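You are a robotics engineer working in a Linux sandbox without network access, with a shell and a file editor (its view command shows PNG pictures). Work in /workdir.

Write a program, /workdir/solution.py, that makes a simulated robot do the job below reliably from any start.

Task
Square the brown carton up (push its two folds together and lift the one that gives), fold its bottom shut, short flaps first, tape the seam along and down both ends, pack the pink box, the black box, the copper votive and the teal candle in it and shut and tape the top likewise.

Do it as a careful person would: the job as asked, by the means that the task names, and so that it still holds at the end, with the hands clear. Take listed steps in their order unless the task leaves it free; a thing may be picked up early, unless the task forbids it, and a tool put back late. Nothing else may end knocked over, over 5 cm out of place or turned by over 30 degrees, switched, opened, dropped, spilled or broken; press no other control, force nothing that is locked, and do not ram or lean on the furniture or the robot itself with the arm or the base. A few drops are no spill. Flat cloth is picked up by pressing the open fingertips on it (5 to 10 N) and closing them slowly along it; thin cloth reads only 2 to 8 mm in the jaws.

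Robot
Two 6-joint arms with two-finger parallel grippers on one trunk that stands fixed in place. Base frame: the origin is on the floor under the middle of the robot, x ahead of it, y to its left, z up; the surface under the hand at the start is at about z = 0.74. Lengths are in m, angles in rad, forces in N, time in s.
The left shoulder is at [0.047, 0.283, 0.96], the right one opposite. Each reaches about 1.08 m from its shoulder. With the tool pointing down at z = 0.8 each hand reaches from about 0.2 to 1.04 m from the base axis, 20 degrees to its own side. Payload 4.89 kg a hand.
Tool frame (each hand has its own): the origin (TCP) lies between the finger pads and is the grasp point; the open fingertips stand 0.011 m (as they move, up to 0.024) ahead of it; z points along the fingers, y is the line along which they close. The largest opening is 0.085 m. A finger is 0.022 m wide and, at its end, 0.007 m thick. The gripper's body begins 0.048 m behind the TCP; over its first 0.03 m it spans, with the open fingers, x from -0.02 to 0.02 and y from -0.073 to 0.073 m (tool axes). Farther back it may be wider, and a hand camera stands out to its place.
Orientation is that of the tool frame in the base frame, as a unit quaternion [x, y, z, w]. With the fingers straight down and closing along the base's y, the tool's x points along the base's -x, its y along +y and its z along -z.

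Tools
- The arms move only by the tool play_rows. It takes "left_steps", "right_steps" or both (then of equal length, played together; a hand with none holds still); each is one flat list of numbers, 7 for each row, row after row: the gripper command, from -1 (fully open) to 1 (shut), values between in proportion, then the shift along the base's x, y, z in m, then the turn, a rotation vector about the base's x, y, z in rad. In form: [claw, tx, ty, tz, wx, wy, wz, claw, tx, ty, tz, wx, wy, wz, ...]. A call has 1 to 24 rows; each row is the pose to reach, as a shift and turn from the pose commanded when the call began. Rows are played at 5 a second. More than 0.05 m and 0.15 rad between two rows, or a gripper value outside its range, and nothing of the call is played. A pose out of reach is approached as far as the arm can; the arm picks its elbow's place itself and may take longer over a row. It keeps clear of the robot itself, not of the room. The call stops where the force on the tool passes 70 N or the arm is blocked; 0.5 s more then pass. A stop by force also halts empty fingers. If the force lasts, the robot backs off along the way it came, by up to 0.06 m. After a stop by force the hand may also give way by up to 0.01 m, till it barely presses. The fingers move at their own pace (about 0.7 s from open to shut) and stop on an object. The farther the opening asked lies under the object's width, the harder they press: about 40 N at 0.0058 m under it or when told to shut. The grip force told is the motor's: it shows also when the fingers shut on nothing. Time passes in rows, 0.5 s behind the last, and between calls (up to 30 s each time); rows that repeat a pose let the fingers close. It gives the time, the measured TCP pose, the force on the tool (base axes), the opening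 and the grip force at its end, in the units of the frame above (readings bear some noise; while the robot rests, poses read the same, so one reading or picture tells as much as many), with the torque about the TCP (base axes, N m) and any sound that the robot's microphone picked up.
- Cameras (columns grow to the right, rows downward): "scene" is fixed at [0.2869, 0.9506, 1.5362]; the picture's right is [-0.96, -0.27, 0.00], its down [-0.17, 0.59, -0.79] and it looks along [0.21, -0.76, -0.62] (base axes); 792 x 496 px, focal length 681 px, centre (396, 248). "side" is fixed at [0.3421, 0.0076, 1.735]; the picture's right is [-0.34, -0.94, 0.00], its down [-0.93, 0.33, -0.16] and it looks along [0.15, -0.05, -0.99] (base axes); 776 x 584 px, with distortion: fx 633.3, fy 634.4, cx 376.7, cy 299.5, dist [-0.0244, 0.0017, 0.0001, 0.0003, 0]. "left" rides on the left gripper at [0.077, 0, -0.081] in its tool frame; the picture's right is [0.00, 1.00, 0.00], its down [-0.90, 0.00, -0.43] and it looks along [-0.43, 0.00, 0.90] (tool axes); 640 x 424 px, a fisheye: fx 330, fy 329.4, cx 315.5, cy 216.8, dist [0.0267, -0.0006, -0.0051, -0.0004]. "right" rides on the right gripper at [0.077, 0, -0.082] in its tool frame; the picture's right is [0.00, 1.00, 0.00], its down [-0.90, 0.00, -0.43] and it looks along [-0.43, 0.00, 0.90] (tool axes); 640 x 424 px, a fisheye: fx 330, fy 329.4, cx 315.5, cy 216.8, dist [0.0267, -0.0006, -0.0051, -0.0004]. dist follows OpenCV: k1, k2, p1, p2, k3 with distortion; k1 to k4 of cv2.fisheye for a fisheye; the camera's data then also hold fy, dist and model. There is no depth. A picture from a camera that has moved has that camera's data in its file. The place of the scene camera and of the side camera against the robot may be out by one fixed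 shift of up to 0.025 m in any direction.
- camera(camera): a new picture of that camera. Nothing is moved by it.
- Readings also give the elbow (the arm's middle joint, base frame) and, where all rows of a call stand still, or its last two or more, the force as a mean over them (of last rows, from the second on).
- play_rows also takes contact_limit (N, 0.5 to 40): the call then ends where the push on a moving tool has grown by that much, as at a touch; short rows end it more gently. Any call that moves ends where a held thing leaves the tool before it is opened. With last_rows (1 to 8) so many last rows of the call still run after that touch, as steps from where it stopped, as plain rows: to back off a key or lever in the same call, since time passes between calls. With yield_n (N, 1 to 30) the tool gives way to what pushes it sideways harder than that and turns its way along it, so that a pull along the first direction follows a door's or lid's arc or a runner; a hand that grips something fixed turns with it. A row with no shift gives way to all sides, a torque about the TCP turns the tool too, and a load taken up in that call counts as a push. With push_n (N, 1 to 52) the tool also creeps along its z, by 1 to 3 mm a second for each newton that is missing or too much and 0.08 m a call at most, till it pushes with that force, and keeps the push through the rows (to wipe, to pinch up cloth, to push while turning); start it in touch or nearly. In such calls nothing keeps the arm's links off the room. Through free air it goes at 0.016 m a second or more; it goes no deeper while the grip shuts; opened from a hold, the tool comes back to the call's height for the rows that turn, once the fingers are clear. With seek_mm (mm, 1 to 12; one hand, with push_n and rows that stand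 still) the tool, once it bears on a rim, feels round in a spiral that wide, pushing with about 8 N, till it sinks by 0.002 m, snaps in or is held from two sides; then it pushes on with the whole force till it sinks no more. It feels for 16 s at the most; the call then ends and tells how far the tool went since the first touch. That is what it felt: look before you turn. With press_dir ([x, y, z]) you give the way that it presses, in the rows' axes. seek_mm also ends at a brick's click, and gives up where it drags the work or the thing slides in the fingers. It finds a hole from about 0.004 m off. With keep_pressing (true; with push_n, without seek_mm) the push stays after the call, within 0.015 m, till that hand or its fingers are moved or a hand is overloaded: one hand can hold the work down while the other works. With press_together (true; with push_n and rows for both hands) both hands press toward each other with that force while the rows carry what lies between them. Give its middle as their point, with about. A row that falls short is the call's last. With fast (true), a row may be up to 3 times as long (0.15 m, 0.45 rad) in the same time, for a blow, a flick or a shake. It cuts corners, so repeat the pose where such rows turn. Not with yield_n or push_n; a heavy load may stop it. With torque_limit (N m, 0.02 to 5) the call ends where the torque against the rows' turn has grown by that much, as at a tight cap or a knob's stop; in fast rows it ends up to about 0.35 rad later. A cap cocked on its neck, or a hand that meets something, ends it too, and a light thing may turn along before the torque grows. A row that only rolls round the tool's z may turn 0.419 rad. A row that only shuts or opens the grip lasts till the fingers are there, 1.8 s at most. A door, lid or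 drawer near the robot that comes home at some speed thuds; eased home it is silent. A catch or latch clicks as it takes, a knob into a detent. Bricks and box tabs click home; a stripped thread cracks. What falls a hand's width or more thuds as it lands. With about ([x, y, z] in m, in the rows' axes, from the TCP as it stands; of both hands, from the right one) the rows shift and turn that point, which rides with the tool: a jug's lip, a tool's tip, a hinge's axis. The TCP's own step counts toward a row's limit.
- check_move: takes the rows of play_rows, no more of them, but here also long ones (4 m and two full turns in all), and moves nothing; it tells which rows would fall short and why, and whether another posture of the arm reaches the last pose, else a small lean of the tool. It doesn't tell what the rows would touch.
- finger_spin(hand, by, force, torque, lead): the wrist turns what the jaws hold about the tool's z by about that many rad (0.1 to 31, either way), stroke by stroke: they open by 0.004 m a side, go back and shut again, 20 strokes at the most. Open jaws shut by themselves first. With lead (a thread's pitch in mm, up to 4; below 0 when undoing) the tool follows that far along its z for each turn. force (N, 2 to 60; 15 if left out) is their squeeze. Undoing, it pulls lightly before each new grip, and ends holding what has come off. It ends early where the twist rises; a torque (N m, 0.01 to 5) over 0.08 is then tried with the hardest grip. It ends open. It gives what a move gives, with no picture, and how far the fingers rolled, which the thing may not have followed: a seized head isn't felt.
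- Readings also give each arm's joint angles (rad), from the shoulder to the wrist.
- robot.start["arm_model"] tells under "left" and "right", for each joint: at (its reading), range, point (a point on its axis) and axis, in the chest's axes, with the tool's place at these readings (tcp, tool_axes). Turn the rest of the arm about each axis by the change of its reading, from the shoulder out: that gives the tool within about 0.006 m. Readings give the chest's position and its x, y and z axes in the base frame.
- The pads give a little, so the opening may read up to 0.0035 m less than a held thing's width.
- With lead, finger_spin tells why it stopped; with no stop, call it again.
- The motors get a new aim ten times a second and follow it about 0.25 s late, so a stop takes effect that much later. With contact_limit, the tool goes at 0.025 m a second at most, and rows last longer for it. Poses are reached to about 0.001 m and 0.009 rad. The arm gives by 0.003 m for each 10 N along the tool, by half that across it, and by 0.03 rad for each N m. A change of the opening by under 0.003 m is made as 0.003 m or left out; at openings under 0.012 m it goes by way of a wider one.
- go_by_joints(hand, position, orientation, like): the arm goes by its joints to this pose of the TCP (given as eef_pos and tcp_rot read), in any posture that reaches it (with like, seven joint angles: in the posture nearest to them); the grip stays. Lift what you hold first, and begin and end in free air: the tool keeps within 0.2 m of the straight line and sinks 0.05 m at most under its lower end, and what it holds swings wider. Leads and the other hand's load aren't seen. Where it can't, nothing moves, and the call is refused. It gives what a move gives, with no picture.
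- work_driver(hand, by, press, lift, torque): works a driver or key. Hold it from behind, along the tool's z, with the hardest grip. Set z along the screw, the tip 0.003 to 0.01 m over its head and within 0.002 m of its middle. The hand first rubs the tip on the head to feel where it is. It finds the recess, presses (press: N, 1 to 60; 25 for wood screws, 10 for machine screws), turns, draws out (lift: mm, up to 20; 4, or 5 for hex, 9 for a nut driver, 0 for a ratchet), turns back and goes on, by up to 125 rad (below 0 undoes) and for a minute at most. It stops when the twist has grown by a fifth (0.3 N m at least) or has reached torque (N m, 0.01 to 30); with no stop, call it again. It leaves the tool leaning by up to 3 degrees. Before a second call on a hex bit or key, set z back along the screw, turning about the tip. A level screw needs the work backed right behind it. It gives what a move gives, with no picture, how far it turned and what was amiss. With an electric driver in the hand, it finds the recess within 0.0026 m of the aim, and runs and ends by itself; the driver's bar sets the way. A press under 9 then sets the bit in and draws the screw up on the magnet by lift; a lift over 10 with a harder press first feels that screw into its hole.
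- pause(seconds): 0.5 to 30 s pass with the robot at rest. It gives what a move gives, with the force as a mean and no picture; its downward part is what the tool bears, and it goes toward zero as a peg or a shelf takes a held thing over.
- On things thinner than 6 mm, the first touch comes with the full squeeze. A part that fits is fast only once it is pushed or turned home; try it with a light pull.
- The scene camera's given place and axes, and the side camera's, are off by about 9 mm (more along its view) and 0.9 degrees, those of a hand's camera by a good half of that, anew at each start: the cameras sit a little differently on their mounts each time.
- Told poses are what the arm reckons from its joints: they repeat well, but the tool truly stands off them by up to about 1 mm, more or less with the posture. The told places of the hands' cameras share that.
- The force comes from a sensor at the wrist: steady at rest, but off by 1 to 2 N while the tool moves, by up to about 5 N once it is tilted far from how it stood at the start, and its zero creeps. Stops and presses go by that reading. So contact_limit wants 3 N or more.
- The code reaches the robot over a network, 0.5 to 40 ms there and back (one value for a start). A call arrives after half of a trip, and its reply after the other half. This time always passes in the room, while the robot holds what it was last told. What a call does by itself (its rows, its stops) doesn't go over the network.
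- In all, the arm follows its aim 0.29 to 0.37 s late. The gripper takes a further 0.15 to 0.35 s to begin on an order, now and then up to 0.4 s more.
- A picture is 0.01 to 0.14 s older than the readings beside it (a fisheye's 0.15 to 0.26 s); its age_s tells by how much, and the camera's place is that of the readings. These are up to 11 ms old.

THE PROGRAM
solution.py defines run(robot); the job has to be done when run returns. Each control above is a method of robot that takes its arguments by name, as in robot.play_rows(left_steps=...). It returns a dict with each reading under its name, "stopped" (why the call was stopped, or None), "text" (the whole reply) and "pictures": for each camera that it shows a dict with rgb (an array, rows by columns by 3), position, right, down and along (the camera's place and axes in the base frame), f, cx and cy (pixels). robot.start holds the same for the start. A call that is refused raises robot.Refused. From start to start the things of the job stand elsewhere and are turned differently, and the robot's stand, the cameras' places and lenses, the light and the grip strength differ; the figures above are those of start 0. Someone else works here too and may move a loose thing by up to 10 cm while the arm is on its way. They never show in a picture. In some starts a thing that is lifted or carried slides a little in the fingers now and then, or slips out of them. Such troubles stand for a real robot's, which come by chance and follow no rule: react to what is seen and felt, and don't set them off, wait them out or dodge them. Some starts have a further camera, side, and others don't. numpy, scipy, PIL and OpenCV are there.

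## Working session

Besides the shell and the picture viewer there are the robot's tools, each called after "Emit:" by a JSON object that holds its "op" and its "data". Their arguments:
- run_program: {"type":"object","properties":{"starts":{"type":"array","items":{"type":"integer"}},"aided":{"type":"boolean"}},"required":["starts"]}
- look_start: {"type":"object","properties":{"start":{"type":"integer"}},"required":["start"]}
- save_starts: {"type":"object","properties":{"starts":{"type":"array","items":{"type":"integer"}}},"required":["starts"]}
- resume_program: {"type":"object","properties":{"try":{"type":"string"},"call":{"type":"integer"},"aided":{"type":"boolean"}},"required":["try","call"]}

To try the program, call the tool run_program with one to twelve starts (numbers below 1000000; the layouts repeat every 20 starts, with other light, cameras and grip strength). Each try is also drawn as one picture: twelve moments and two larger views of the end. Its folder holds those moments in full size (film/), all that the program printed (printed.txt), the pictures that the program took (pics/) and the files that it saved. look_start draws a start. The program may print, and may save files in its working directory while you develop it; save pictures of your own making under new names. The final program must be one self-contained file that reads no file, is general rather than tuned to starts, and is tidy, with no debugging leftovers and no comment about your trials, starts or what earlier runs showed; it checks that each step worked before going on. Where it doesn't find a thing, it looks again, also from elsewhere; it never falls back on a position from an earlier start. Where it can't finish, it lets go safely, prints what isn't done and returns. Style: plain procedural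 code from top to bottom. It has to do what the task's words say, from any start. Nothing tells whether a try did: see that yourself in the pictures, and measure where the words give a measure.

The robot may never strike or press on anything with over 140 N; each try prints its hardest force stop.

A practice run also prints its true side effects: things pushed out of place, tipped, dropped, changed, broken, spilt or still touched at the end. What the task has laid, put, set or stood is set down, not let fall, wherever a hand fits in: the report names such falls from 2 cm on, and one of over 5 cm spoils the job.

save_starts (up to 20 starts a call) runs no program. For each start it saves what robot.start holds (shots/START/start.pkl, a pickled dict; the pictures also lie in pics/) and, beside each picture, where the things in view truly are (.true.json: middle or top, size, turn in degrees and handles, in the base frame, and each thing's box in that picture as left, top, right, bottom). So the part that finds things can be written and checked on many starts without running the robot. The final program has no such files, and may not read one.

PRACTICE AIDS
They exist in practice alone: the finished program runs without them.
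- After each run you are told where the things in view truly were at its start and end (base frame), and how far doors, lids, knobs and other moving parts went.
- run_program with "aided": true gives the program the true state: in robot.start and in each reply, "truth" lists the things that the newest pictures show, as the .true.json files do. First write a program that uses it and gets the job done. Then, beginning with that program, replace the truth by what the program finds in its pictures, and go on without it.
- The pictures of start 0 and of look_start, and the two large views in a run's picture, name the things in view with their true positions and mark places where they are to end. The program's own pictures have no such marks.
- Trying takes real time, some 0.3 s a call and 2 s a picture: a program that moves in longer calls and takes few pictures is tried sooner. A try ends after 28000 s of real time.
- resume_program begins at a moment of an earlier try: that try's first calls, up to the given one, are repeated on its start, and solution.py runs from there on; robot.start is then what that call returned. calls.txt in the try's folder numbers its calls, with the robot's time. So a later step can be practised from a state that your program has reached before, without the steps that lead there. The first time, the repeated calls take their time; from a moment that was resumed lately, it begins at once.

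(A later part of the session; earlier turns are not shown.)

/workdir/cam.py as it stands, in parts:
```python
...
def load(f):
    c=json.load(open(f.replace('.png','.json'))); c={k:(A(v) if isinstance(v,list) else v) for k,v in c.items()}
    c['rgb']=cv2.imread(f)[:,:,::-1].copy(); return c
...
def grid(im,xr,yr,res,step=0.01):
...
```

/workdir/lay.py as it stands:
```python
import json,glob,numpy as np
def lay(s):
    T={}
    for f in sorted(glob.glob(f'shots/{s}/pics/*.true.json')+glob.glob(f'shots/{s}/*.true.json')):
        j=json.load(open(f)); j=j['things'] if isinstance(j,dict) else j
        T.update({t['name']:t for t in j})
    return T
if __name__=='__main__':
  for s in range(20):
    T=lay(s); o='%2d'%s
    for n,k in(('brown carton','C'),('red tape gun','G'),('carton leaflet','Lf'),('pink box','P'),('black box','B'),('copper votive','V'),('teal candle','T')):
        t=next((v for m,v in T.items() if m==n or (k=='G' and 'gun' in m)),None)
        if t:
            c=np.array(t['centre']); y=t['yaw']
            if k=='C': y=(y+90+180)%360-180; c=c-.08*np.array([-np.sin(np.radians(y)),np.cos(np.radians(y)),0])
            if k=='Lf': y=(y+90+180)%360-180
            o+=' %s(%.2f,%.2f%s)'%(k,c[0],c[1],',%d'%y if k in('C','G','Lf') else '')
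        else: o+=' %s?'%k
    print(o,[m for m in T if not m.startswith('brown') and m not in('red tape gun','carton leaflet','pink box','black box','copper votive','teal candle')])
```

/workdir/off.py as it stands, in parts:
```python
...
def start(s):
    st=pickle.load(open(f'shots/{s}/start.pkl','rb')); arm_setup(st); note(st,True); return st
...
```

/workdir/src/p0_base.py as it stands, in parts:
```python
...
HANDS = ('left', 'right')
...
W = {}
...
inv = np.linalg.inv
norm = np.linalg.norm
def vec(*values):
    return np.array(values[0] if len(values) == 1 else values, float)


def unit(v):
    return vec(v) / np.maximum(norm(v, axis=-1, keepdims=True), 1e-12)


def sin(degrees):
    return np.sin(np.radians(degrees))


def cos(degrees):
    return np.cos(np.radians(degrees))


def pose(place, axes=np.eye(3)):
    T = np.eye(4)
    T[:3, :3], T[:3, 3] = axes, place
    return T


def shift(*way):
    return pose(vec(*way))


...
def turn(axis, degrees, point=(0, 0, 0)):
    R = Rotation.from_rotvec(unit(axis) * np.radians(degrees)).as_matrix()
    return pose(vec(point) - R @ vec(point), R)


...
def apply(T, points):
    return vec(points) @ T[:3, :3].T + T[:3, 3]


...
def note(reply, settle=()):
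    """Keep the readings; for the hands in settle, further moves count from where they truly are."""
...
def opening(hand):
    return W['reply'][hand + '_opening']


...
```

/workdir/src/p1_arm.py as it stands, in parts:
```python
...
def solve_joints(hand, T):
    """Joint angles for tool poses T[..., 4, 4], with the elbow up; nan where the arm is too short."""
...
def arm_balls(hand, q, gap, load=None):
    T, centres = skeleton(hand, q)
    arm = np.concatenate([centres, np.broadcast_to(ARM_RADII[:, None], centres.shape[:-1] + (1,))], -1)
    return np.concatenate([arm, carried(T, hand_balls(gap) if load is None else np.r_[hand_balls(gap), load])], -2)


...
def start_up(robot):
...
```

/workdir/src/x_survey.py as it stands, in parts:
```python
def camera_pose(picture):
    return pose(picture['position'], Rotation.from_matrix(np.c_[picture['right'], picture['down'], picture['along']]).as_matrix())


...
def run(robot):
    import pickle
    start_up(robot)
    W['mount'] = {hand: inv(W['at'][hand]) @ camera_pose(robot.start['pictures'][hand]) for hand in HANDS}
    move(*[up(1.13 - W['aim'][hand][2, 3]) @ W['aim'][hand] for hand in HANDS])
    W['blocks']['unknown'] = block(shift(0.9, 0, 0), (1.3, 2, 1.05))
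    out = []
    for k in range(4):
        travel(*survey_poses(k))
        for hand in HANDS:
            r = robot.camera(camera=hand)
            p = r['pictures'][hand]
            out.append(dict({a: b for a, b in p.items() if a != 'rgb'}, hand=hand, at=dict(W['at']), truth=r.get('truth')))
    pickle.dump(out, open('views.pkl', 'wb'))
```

View /workdir/v/a.png

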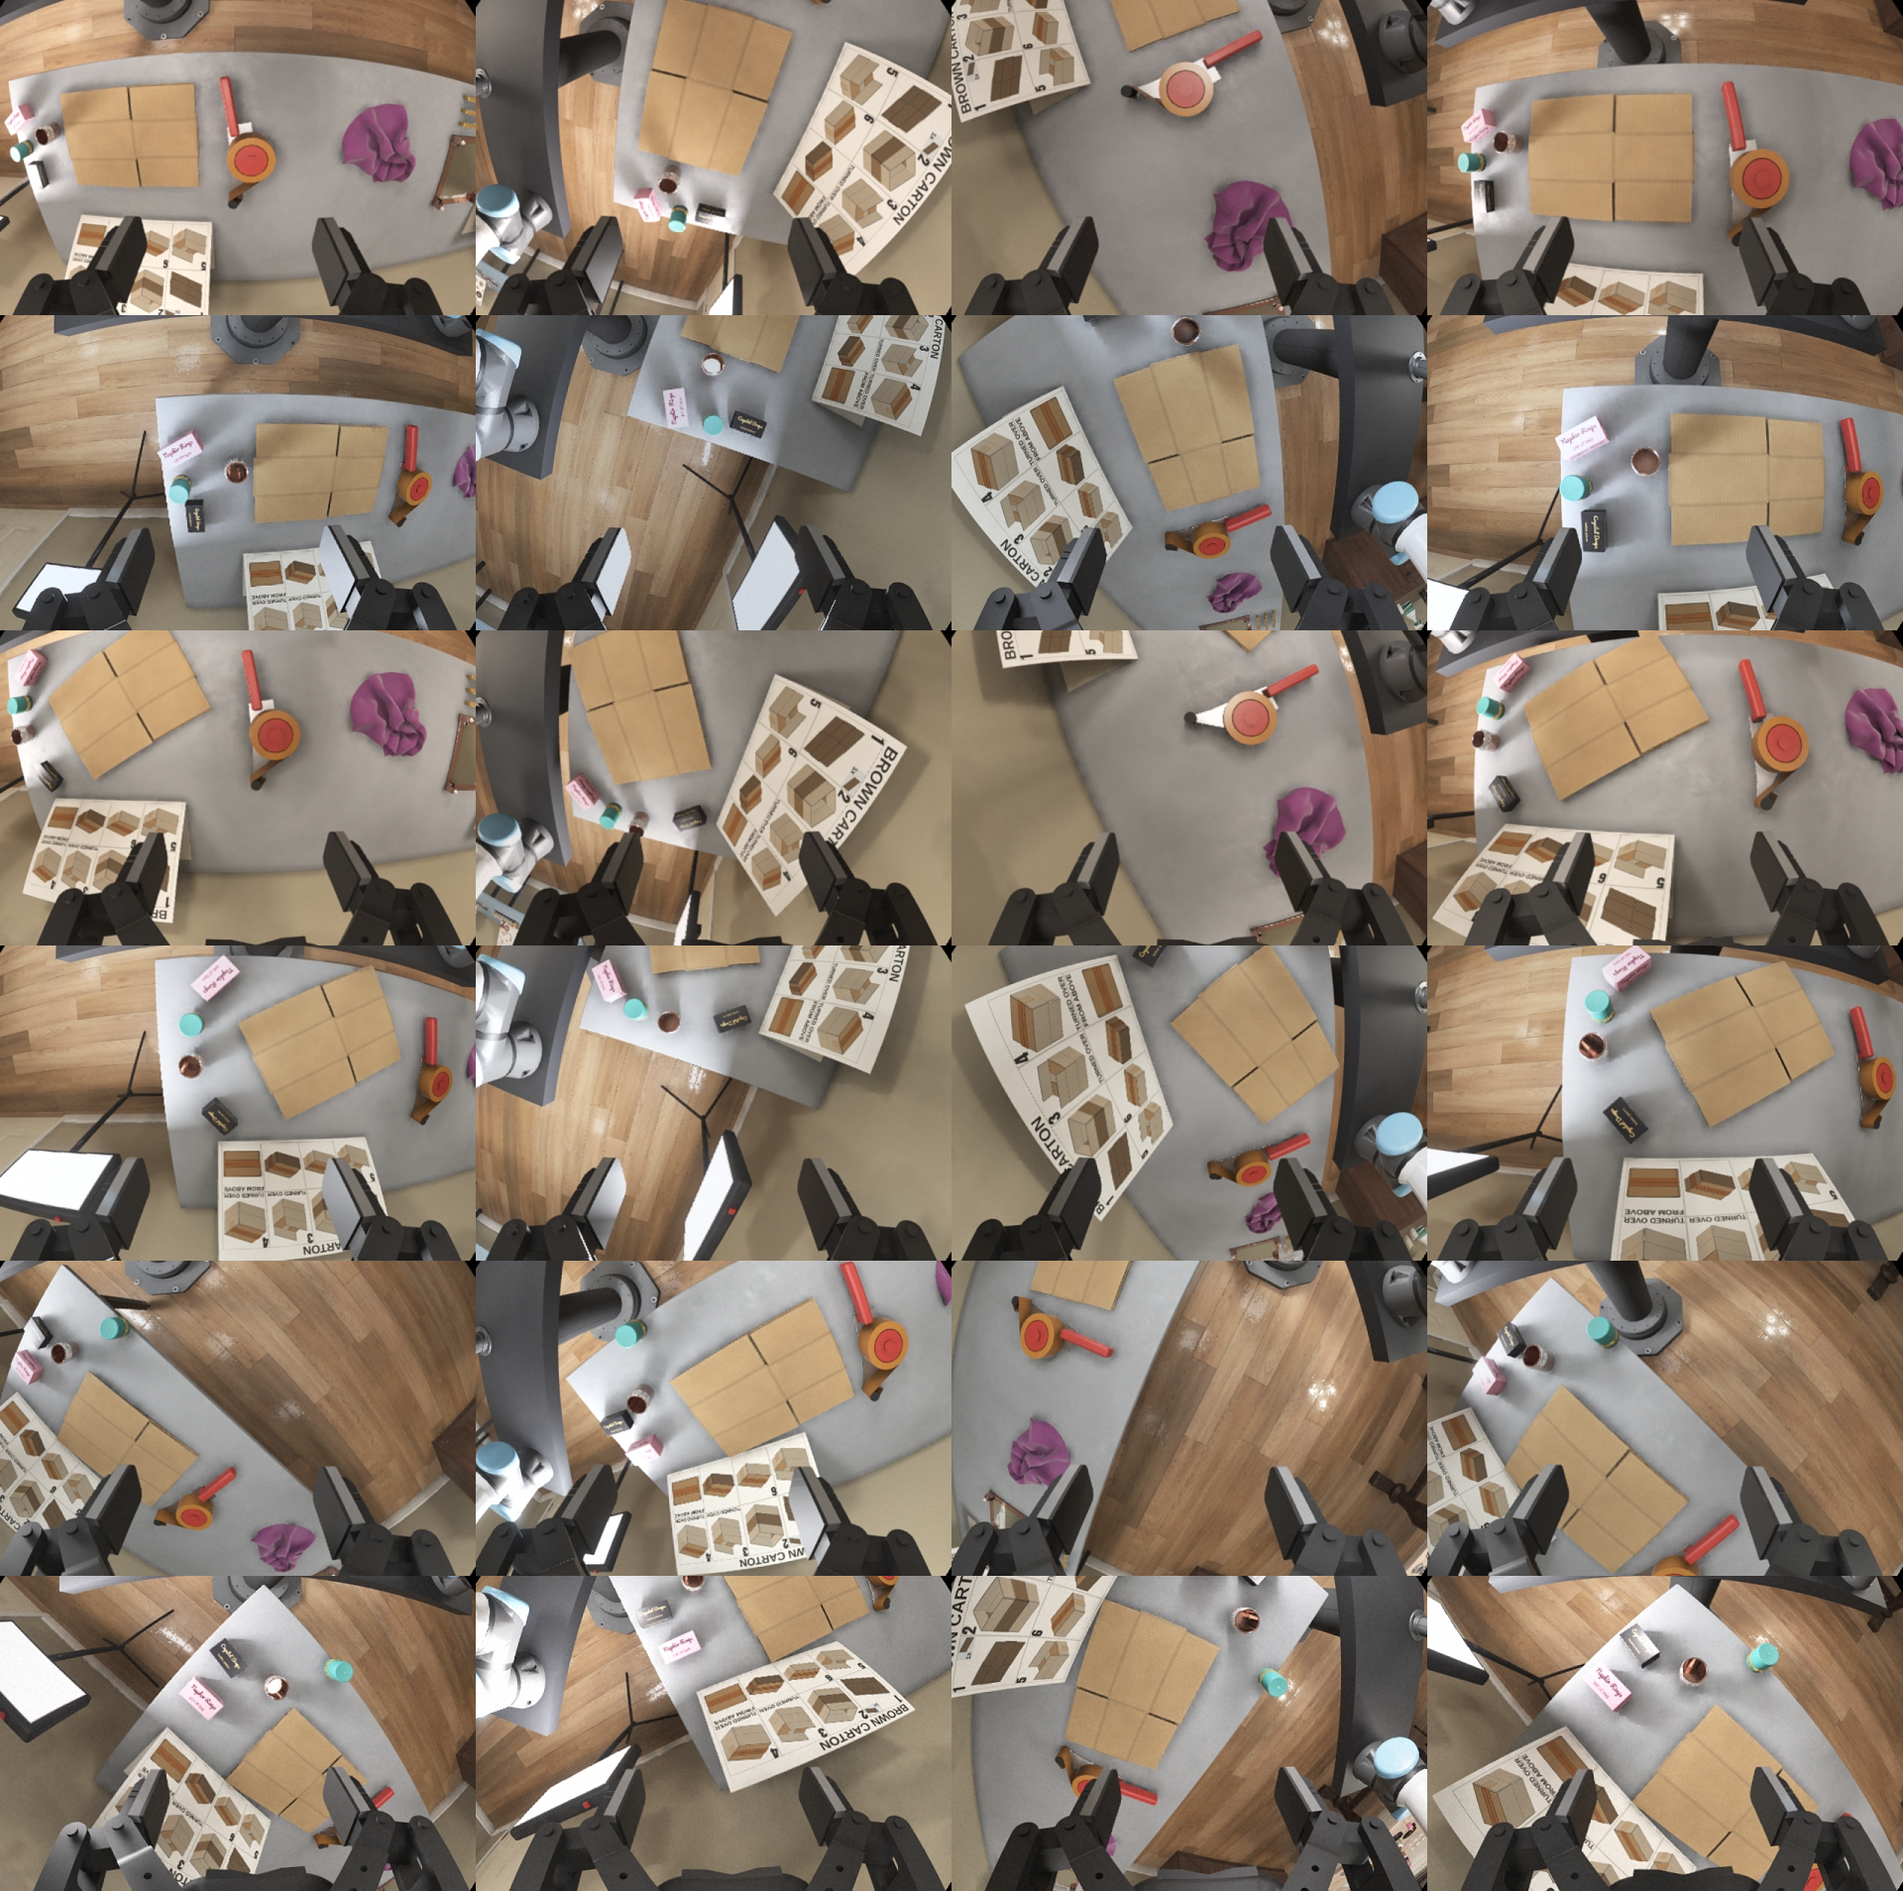

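```bash
cd /workdir && cat > src/p2_see.py <<'E'
# ---------------------------------------------------------------- the hand cameras

def camera_pose(picture):
    axes = np.c_[picture['right'], picture['down'], picture['along']]
    return pose(picture['position'], Rotation.from_matrix(axes).as_matrix())


def viewpoint(hand, eye, target, toward):
    """The tool pose from which the hand's camera looks at target, with its picture's foot toward that side."""
    along = unit(vec(target) - eye)
    down = unit(toward - along * (toward @ along))
    return pose(eye, np.c_[np.cross(down, along), down, along]) @ inv(W['mount'][hand])


def fisheye(view, angle):
    return angle * np.polyval([*view['dist'][::-1], 1], angle * angle)


def project(view, points):
    local = apply(inv(view['told'] @ W['askew'][view['hand']]), points)
    radius = np.hypot(local[..., 0], local[..., 1]) + 1e-9
    scale = fisheye(view, np.minimum(np.arctan2(radius, local[..., 2]), 1.5)) / radius
    return local[..., :2] * scale[..., None] * view['focal'] + view['centre']


def rays(view, pixels):
    """The directions of these pixels in the camera's own frame."""
    offset = (pixels - view['centre']) / view['focal']
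    radius = norm(offset, axis=-1, keepdims=True) + 1e-9
    angle = np.interp(radius, fisheye(view, np.linspace(0, 1.5, 400)), np.linspace(0, 1.5, 400))
    return np.concatenate([offset / radius * np.sin(angle), np.cos(angle)], -1)


def sample(image, pixels):
    """The image's values at these pixels; nan outside it."""
    rows = pixels.reshape(-1, pixels.shape[-2], 2).astype(np.float32)
    values = [cv2.remap(image, rows[i:i + 30000], None, cv2.INTER_LINEAR, borderValue=[np.nan] * 4)
              for i in range(0, len(rows), 30000)]
    return np.concatenate(values).reshape(pixels.shape[:-1] + image.shape[2:])


def make_view(hand, picture):
    """A picture with its colours balanced on the grey table, and nan where the robot is in the way."""
    view = {'hand': hand, 'told': camera_pose(picture), 'dist': picture['dist'], 'raw': picture['rgb'],
            'focal': vec(picture['f'], picture['fy']), 'centre': vec(picture['cx'], picture['cy'])}
    hidden = (cv2.blur(picture['rgb'].max(2), (5, 5)) < 3).astype(np.uint8)
    for other in HANDS:
        for ball in arm_balls(other, solve_joints(other, W['at'][other]), opening(other)):
            local = apply(inv(view['told']), ball[:3])
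            if local[2] > max(ball[3], 0.2 * norm(local)):
                size = 1.15 * np.arcsin(ball[3] / norm(local)) * picture['f'] + 14
                cv2.circle(hidden, project(view, ball[:3]).astype(int), int(size), 1, -1)
    colours = cv2.GaussianBlur(picture['rgb'].astype(np.float32), (0, 0), 0.6) + 1
    colours[hidden > 0] = np.nan
    seen = colours[::3, ::3].reshape(-1, 3)
    seen = seen[(seen[:, 1] > 70) & (seen.max(1) < 235)]
    tints = np.log(seen / seen[:, 1:2])
    tint = np.zeros(3)
    for width in (0.2, 0.12, 0.08, 0.05):
        near = norm(tints - tint, axis=1) < width
        tint = np.median(tints[near], 0) if near.sum() > 200 else tint
    level = np.median(seen[near, 1]) if near.sum() > 200 else 140
    view['colours'] = (colours / np.exp(tint) / level).astype(np.float32)
    return view


def look(hand):
    reply = W['robot'].camera(camera=hand)
    note(reply)
    return make_view(hand, reply['pictures'][hand])


def calibrate(views):
    """Find how each camera truly sits on its hand, from spots that several pictures show."""
    sift = cv2.SIFT_create(1500, contrastThreshold=0.02, enable_precise_upscale=True)
    spots = []
    for view in views:
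        points, codes = sift.detectAndCompute(cv2.cvtColor(view['raw'], cv2.COLOR_RGB2GRAY),
                                              np.isfinite(view['colours'][..., 0]).astype(np.uint8))
        spots.append((rays(view, vec([point.pt for point in points])), codes))
    pairs = []
    for i, j in itertools.combinations(range(len(views)), 2):
        found = [(a.queryIdx, a.trainIdx) for a, b in cv2.BFMatcher().knnMatch(spots[i][1], spots[j][1], k=2)
                 if a.distance < 0.75 * b.distance]
        if found:
            first, second = np.transpose(found)
            pairs.append((i, j, spots[i][0][first], spots[j][0][second]))

    def askew(values):
        return {hand: pose(v[:3], Rotation.from_rotvec(v[3:]).as_matrix()) for hand, v in zip(HANDS, values.reshape(2, 6))}

    def misses(values):
        mounts = askew(values)
        frames = [view['told'] @ mounts[view['hand']] for view in views]
        out = []
        for i, j, a, b in pairs:
            a, b, line = a @ frames[i][:3, :3].T, b @ frames[j][:3, :3].T, unit(frames[j][:3, 3] - frames[i][:3, 3])
            across = np.cross(a, line)
            out.append(np.sum(across * b, 1) / np.hypot(norm(across, axis=1), norm(np.cross(b, line), axis=1)))
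        return np.concatenate(out) * 330

    values = np.zeros(12)
    for scale in (4, 1.5, 0.5):
        good = np.abs(misses(values)) < 4 * scale
        values = least_squares(lambda v: np.r_[misses(v)[good], v * np.tile(np.repeat([60, 30], 3), 2)], values,
                               loss='cauchy', f_scale=scale, x_scale=0.01).x
    W['askew'] = askew(values)
    return good.sum(), np.median(np.abs(misses(values)[good])), values


E
cat > dev.py <<'E'
import pickle,glob,time,json,os,sys
exec(''.join(open(f).read() for f in sorted(glob.glob('/workdir/src/p[0-9]*.py'))))
from lay import lay
class R: pass
def boot(s):
    W.clear(); r=R(); r.start=pickle.load(open(f'/workdir/shots/{s%20}/start.pkl','rb')); start_up(r)
    W['mount']={h:inv(W['at'][h])@camera_pose(r.start['pictures'][h]) for h in HANDS}
    W['askew']={h:np.eye(4) for h in HANDS}
    return r
def survey_views(s):
    boot(s); d=sorted(glob.glob(f'/workdir/runs/02[23]_start{s}'))[-1]; out=pickle.load(open(d+'/views.pkl','rb'))
    fs=[f for f in sorted(glob.glob(d+'/pics/*.png')) if '/000_' not in f]; V=[]; T={}
    for p,f in zip(out,fs):
        p['rgb']=cv2.imread(f)[:,:,::-1].copy(); W['at']=p['at']; V.append(make_view(p['hand'],p))
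        W['mount'][p['hand']]=inv(p['at'][p['hand']])@camera_pose(p)
        t=p['truth']; T.update({x['name']:x for x in (t['things'] if isinstance(t,dict) else t)})
    return V,T
def show(ims,f='/workdir/v/a.png',cols=4,w=480):
    ims=[cv2.resize(np.ascontiguousarray(i),(w,int(w*ims[0].shape[0]/ims[0].shape[1])),interpolation=cv2.INTER_AREA if w<=i.shape[1] else cv2.INTER_CUBIC) for i in ims]
    ims=[i if i.ndim==3 else cv2.cvtColor(i,cv2.COLOR_GRAY2RGB) for i in ims]
    ims+=[ims[0]*0]*(-len(ims)%cols)
    cv2.imwrite(f,np.vstack([np.hstack(ims[i:i+cols]) for i in range(0,len(ims),cols)])[:,:,::-1])
def u8(c,k=140): return np.clip(np.nan_to_num(c*k,nan=0),0,255).astype(np.uint8)
np.set_printoptions(suppress=True,precision=4,linewidth=200)
E
cat > t1.py <<'E'
exec(open('dev.py').read())
M=[]
for s in range(20):
    r=boot(s)
    for h in HANDS: m=W['mount'][h]; M.append([*m[:3,3],np.degrees(np.arctan2(-m[0,2],m[2,2])),r.start['pictures'][h]['f']])
print(np.min(M,0),np.max(M,0))
ims=[]
for s in range(10):
    V,T=survey_views(s); t=time.time(); n,e,v=calibrate(V); print(s,n,round(e,2),(v.reshape(2,6)*[1e3,1e3,1e3,57.3,57.3,57.3]).round(1).tolist(),round(time.time()-t,1))
    if s in(4,9): ims+=[u8(v['colours']) for v in V[:4]]
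show(ims)
E
python3 t1.py
```

```text
[  0.0761  -0.0004  -0.0816  25.3676 330.    ] [  0.0785   0.0007  -0.0806  25.6092 330.    ]
0 922 0.23 [[3.7, -3.9, 2.9, 0.8, -0.1, -0.2], [0.3, -2.3, 2.0, 0.1, 0.1, 0.6]] 1.2
1 1127 0.22 [[2.8, -1.5, 7.2, -0.1, 0.1, 0.1], [7.8, 0.5, -1.6, 0.1, 0.1, -0.6]] 1.2
2 1353 0.29 [[3.1, -7.1, -2.9, -0.5, -0.4, -0.1], [2.5, 4.9, 10.2, -0.2, 0.1, 0.1]] 1.1
3 1138 0.27 [[0.3, 1.1, 2.8, -0.3, -0.2, 0.0], [2.7, -3.2, -2.2, 0.2, 0.4, 0.0]] 1.3
4 1200 0.28 [[-5.0, -2.8, -6.6, -0.4, 0.1, 0.0], [-0.1, -2.3, 7.2, -0.2, -0.3, -0.2]] 1.1
5 1208 0.25 [[-0.9, -6.3, 13.8, -0.1, -0.0, -0.3], [3.0, -1.3, -8.9, 0.0, 0.4, -0.1]] 1.4
6 1080 0.24 [[-2.8, 5.7, 1.5, -0.2, 0.2, 0.5], [4.8, -1.3, 1.5, -0.6, 0.4, 0.2]] 1.2
7 1201 0.25 [[0.2, -0.5, 6.5, 0.1, -0.3, 0.1], [0.3, -1.4, -1.8, -0.1, 0.2, -0.2]] 1.2
8 1278 0.21 [[1.2, -0.8, 1.6, 0.7, -0.4, -0.1], [0.8, 1.5, -5.2, 0.2, -0.4, -0.4]] 1.1
9 878 0.26 [[5.5, 1.1, 5.9, -0.2, -0.5, -0.4], [-6.3, 5.6, -10.9, -0.3, -0.1, 0.4]] 1.3
```

View /workdir/v/a.png

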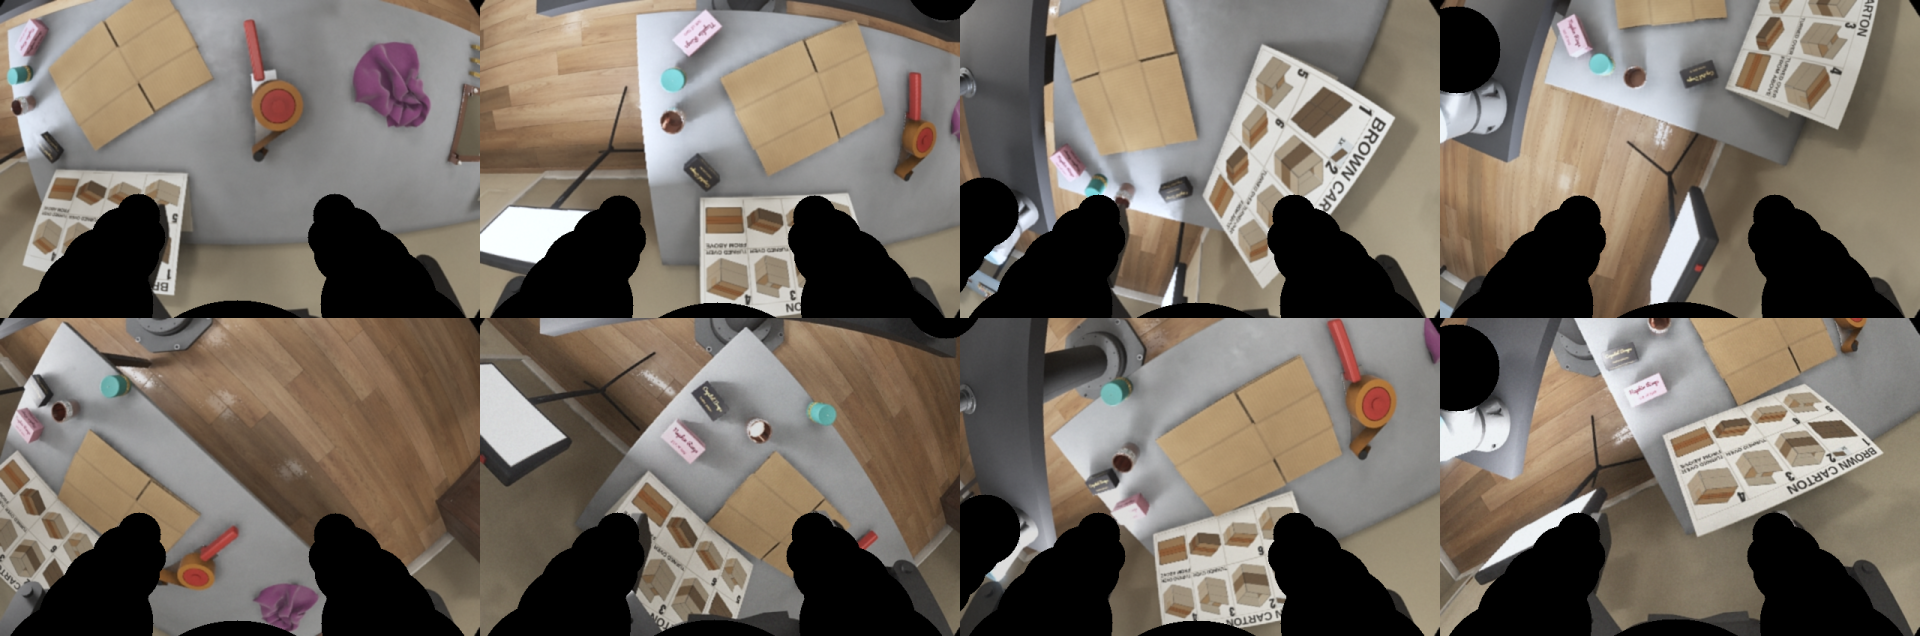

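```bash
cd /workdir && cat > t1.py <<'E'
exec(open('dev.py').read())
from collections import defaultdict
D=defaultdict(list); rng=np.random.default_rng(0); cache={}
for s in range(10):
    V,T=survey_views(s); calibrate(V); cache[s]=W['askew']
    def F(n,dy=0): t=T[n]; return shift(*t['centre'][:2],.74)@turn(Z,t['yaw']+dy)
    def pts(x,y,z): return np.c_[rng.uniform(*x,30),rng.uniform(*y,30),np.full(30,z)]
    P={'carton':apply(F('brown carton',90),pts((-.11,.11),(-.25,.09),.01)),'pink':apply(F('pink box'),pts((-.04,.04),(-.02,.02),.046)),'black':apply(F('black box'),pts((-.035,.035),(-.018,.018),.034)),
       'votive':apply(F('copper votive'),pts((-.016,.016),(-.016,.016),.05)),'teal':apply(F('teal candle'),pts((-.015,.015),(-.015,.015),.066)),
       'handle':apply(F('red tape gun'),pts((-.14,-.04),(-.024,-.012),.04)),'hub':apply(F('red tape gun'),pts((.02,.056),(-.01,.027),.055)),'roll':apply(F('red tape gun'),pts((.082,.088),(0,.018),.053)),
       'table':apply(F('brown carton',90),pts((-.1,.1),(.12,.14),0)),'floor':pts((-.1,.1),(.3,.6),0)+[.35,-1.2,0]}
    for v in V:
        for n,p in P.items():
            c=sample(v['colours'],project(v,p)); c=c[np.isfinite(c[:,0])]
            D[n]+=list(np.log(c/np.c_[c[:,1],np.ones(len(c)),c[:,1]]))
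for n,d in D.items(): print('%7s'%n,*['%s %s'%(k,np.percentile(np.array(d)[:,i],[2,10,50,90,98]).round(2)) for i,k in enumerate(('R/G','G','B/G'))])
V,T=survey_views(0); W['askew']=cache[0]
def ortho(v,F,xr,yr,z,res):
    x,y=np.meshgrid(np.arange(*xr,res),np.arange(*yr,res)[::-1]); return sample(v['colours'],project(v,apply(F,np.stack([x,y,x*0+z],-1))))
from cam import grid
F=shift(.545,.08,.74); G=shift(.549,.374,.74)@turn(Z,10)
a=grid(u8(ortho(V[6],F,(-.15,.15),(-.2,.2),.011,.0004)),(-.15,.15),(-.2,.2),.0004)
b=grid(u8(ortho(V[0],G,(-.17,.17),(-.08,.08),.053,.0004)),(-.17,.17),(-.08,.08),.0004)
c=grid(u8(ortho(V[0],G,(-.17,.17),(-.08,.08),.035,.0004)),(-.17,.17),(-.08,.08),.0004)
o=np.zeros((a.shape[0],a.shape[1]+b.shape[1],3),np.uint8); o[:,:a.shape[1]]=a; o[:b.shape[0],a.shape[1]:]=b; o[500:500+b.shape[0],a.shape[1]:]=c
cv2.imwrite('v/a.png',o[:,:,::-1]); print(T['video lamp'] if 'video lamp' in T else '', T['carton leaflet'])
E
python3 t1.py
```

```text
Traceback (most recent call last):
  File "/workdir/t1.py", line 8, in <module>
    P={'carton':apply(F('brown carton',90),pts((-.11,.11),(-.25,.09),.01)),'pink':apply(F('pink box'),pts((-.04,.04),(-.02,.02),.046)),'black':apply(F('black box'),pts((-.035,.035),(-.018,.018),.034)),
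                      ~^^^^^^^^^^^^^^^^^^^
  File "/workdir/t1.py", line 6, in F
    def F(n,dy=0): t=T[n]; return shift(*t['centre'][:2],.74)@turn(Z,t['yaw']+dy)
                     ~^^^
KeyError: 'brown carton'
```

View /workdir/v/a.png

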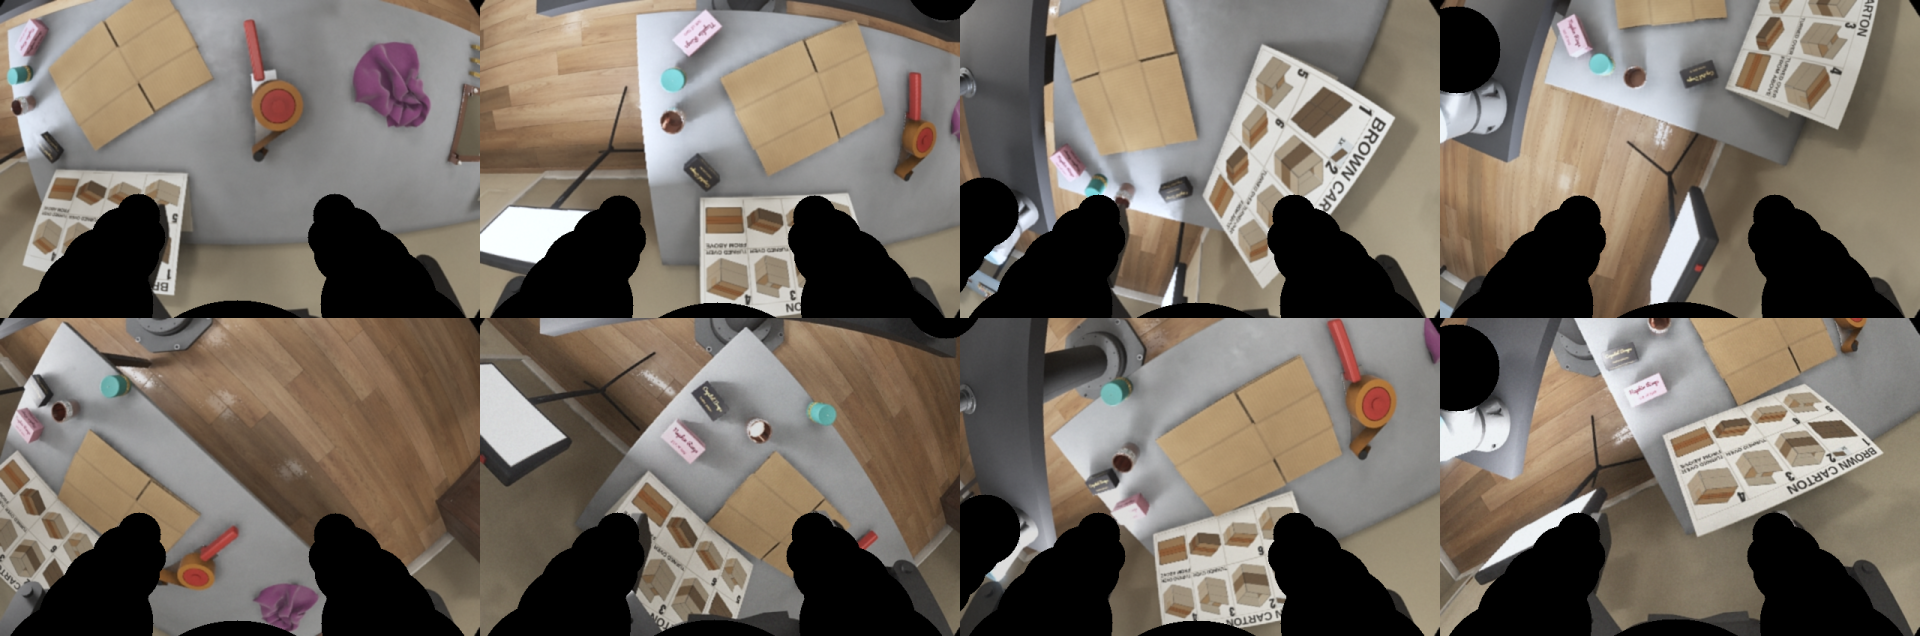

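```bash
cd /workdir && sed -i "s/V=\[\]; T={}/V=[]; T=lay(s%20)/" dev.py && python3 t1.py
```

```text
Traceback (most recent call last):
  File "/workdir/t1.py", line 10, in <module>
    'handle':apply(F('red tape gun'),pts((-.14,-.04),(-.024,-.012),.04)),'hub':apply(F('red tape gun'),pts((.02,.056),(-.01,.027),.055)),'roll':apply(F('red tape gun'),pts((.082,.088),(0,.018),.053)),
                   ~^^^^^^^^^^^^^^^^
  File "/workdir/t1.py", line 6, in F
    def F(n,dy=0): t=T[n]; return shift(*t['centre'][:2],.74)@turn(Z,t['yaw']+dy)
                     ~^^^
KeyError: 'red tape gun'
```

View /workdir/v/a.png

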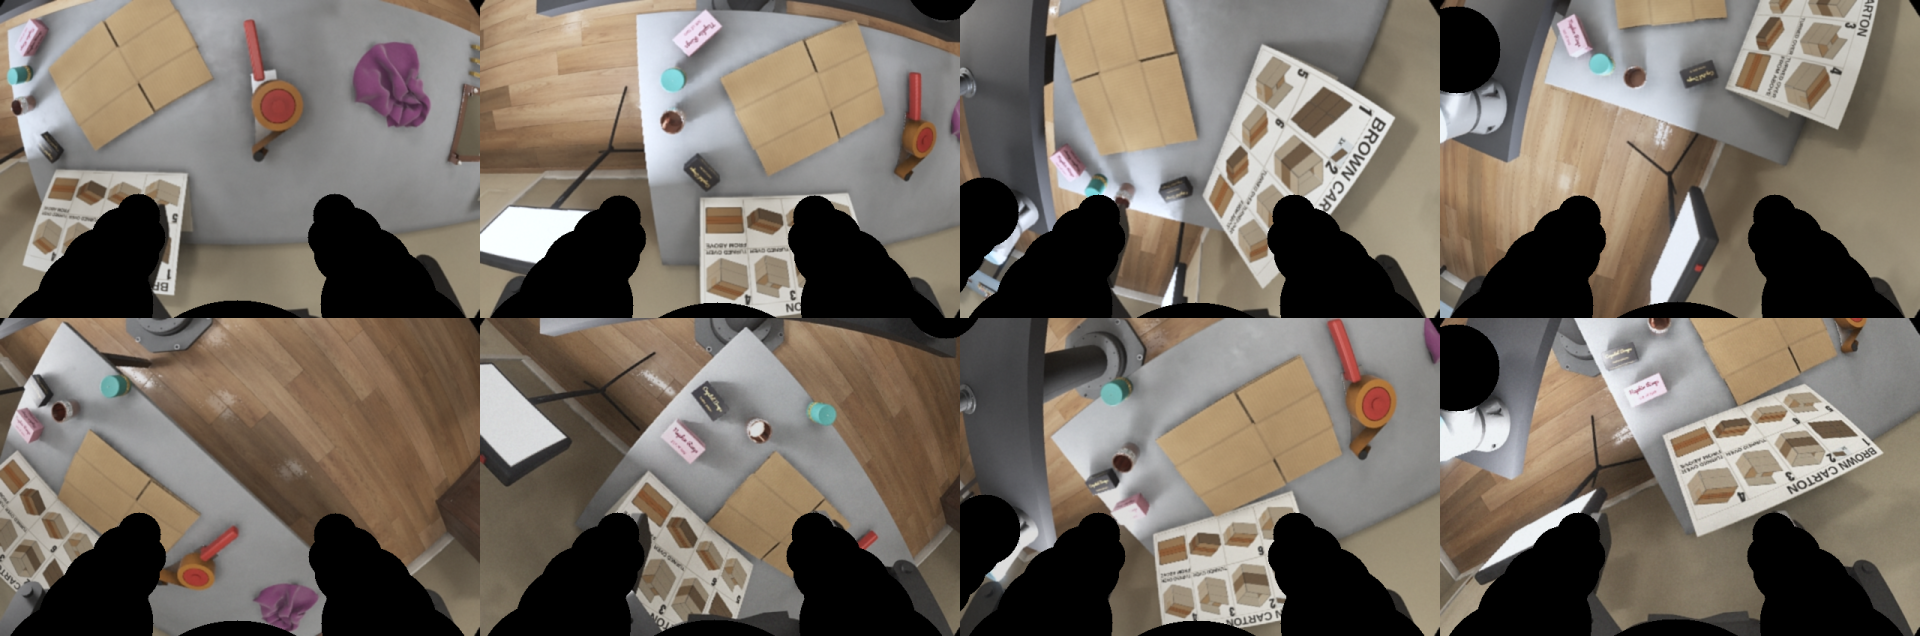

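```bash
cd /workdir && sed -i "s/^for s in range(10):/for s in (0,1,2,4,5,6,7,8,9):/" t1.py && python3 t1.py
```

```text
 carton R/G [0.13 0.14 0.17 0.19 0.2 ] G [-0.2  -0.08  0.06  0.17  0.26] B/G [-0.31 -0.3  -0.28 -0.26 -0.24]
   pink R/G [-0.02  0.01  0.1   0.23  0.29] G [-0.06  0.11  0.38  0.51  0.58] B/G [0.   0.03 0.07 0.1  0.12]
  black R/G [-0.04 -0.01  0.04  0.1   0.12] G [-1.12 -0.92 -0.4   0.37  0.51] B/G [-0.27 -0.19 -0.03  0.05  0.09]
 votive R/G [0.01 0.14 0.38 0.6  0.66] G [-1.67 -1.51 -0.98 -0.01  0.46] B/G [-0.26 -0.21 -0.14 -0.05 -0.  ]
   teal R/G [-0.6  -0.54 -0.46 -0.34 -0.13] G [-0.03  0.09  0.39  0.51  0.58] B/G [-0.05 -0.04  0.01  0.03  0.04]
 handle R/G [0.44 0.61 0.77 0.9  0.96] G [-0.88 -0.75 -0.54 -0.33 -0.17] B/G [-0.12 -0.1  -0.06 -0.03 -0.02]
    hub R/G [0.45 0.6  0.97 1.04 1.12] G [-1.21 -1.01 -0.8  -0.36 -0.18] B/G [-0.17 -0.15 -0.11 -0.04 -0.02]
   roll R/G [0.2  0.31 0.37 0.4  0.41] G [-0.41 -0.36 -0.22 -0.08  0.09] B/G [-0.71 -0.68 -0.61 -0.42 -0.23]
  table R/G [-0.01 -0.01  0.    0.01  0.02] G [-0.18 -0.11  0.05  0.14  0.2 ] B/G [-0.02 -0.01  0.01  0.02  0.02]
  floor R/G [-0.04 -0.02  0.13  0.2   0.29] G [-1.13 -0.37  0.15  0.37  0.47] B/G [-0.29 -0.26 -0.16  0.04  0.07]
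 {'name': 'carton leaflet', 'centre': [0.884, 0.08, 0.873], 'size': [0.42, 0.193, 0.265], 'yaw': -90.0, 'tilt': 0, 'foot_top_z': [0.74, 1.005]}
```

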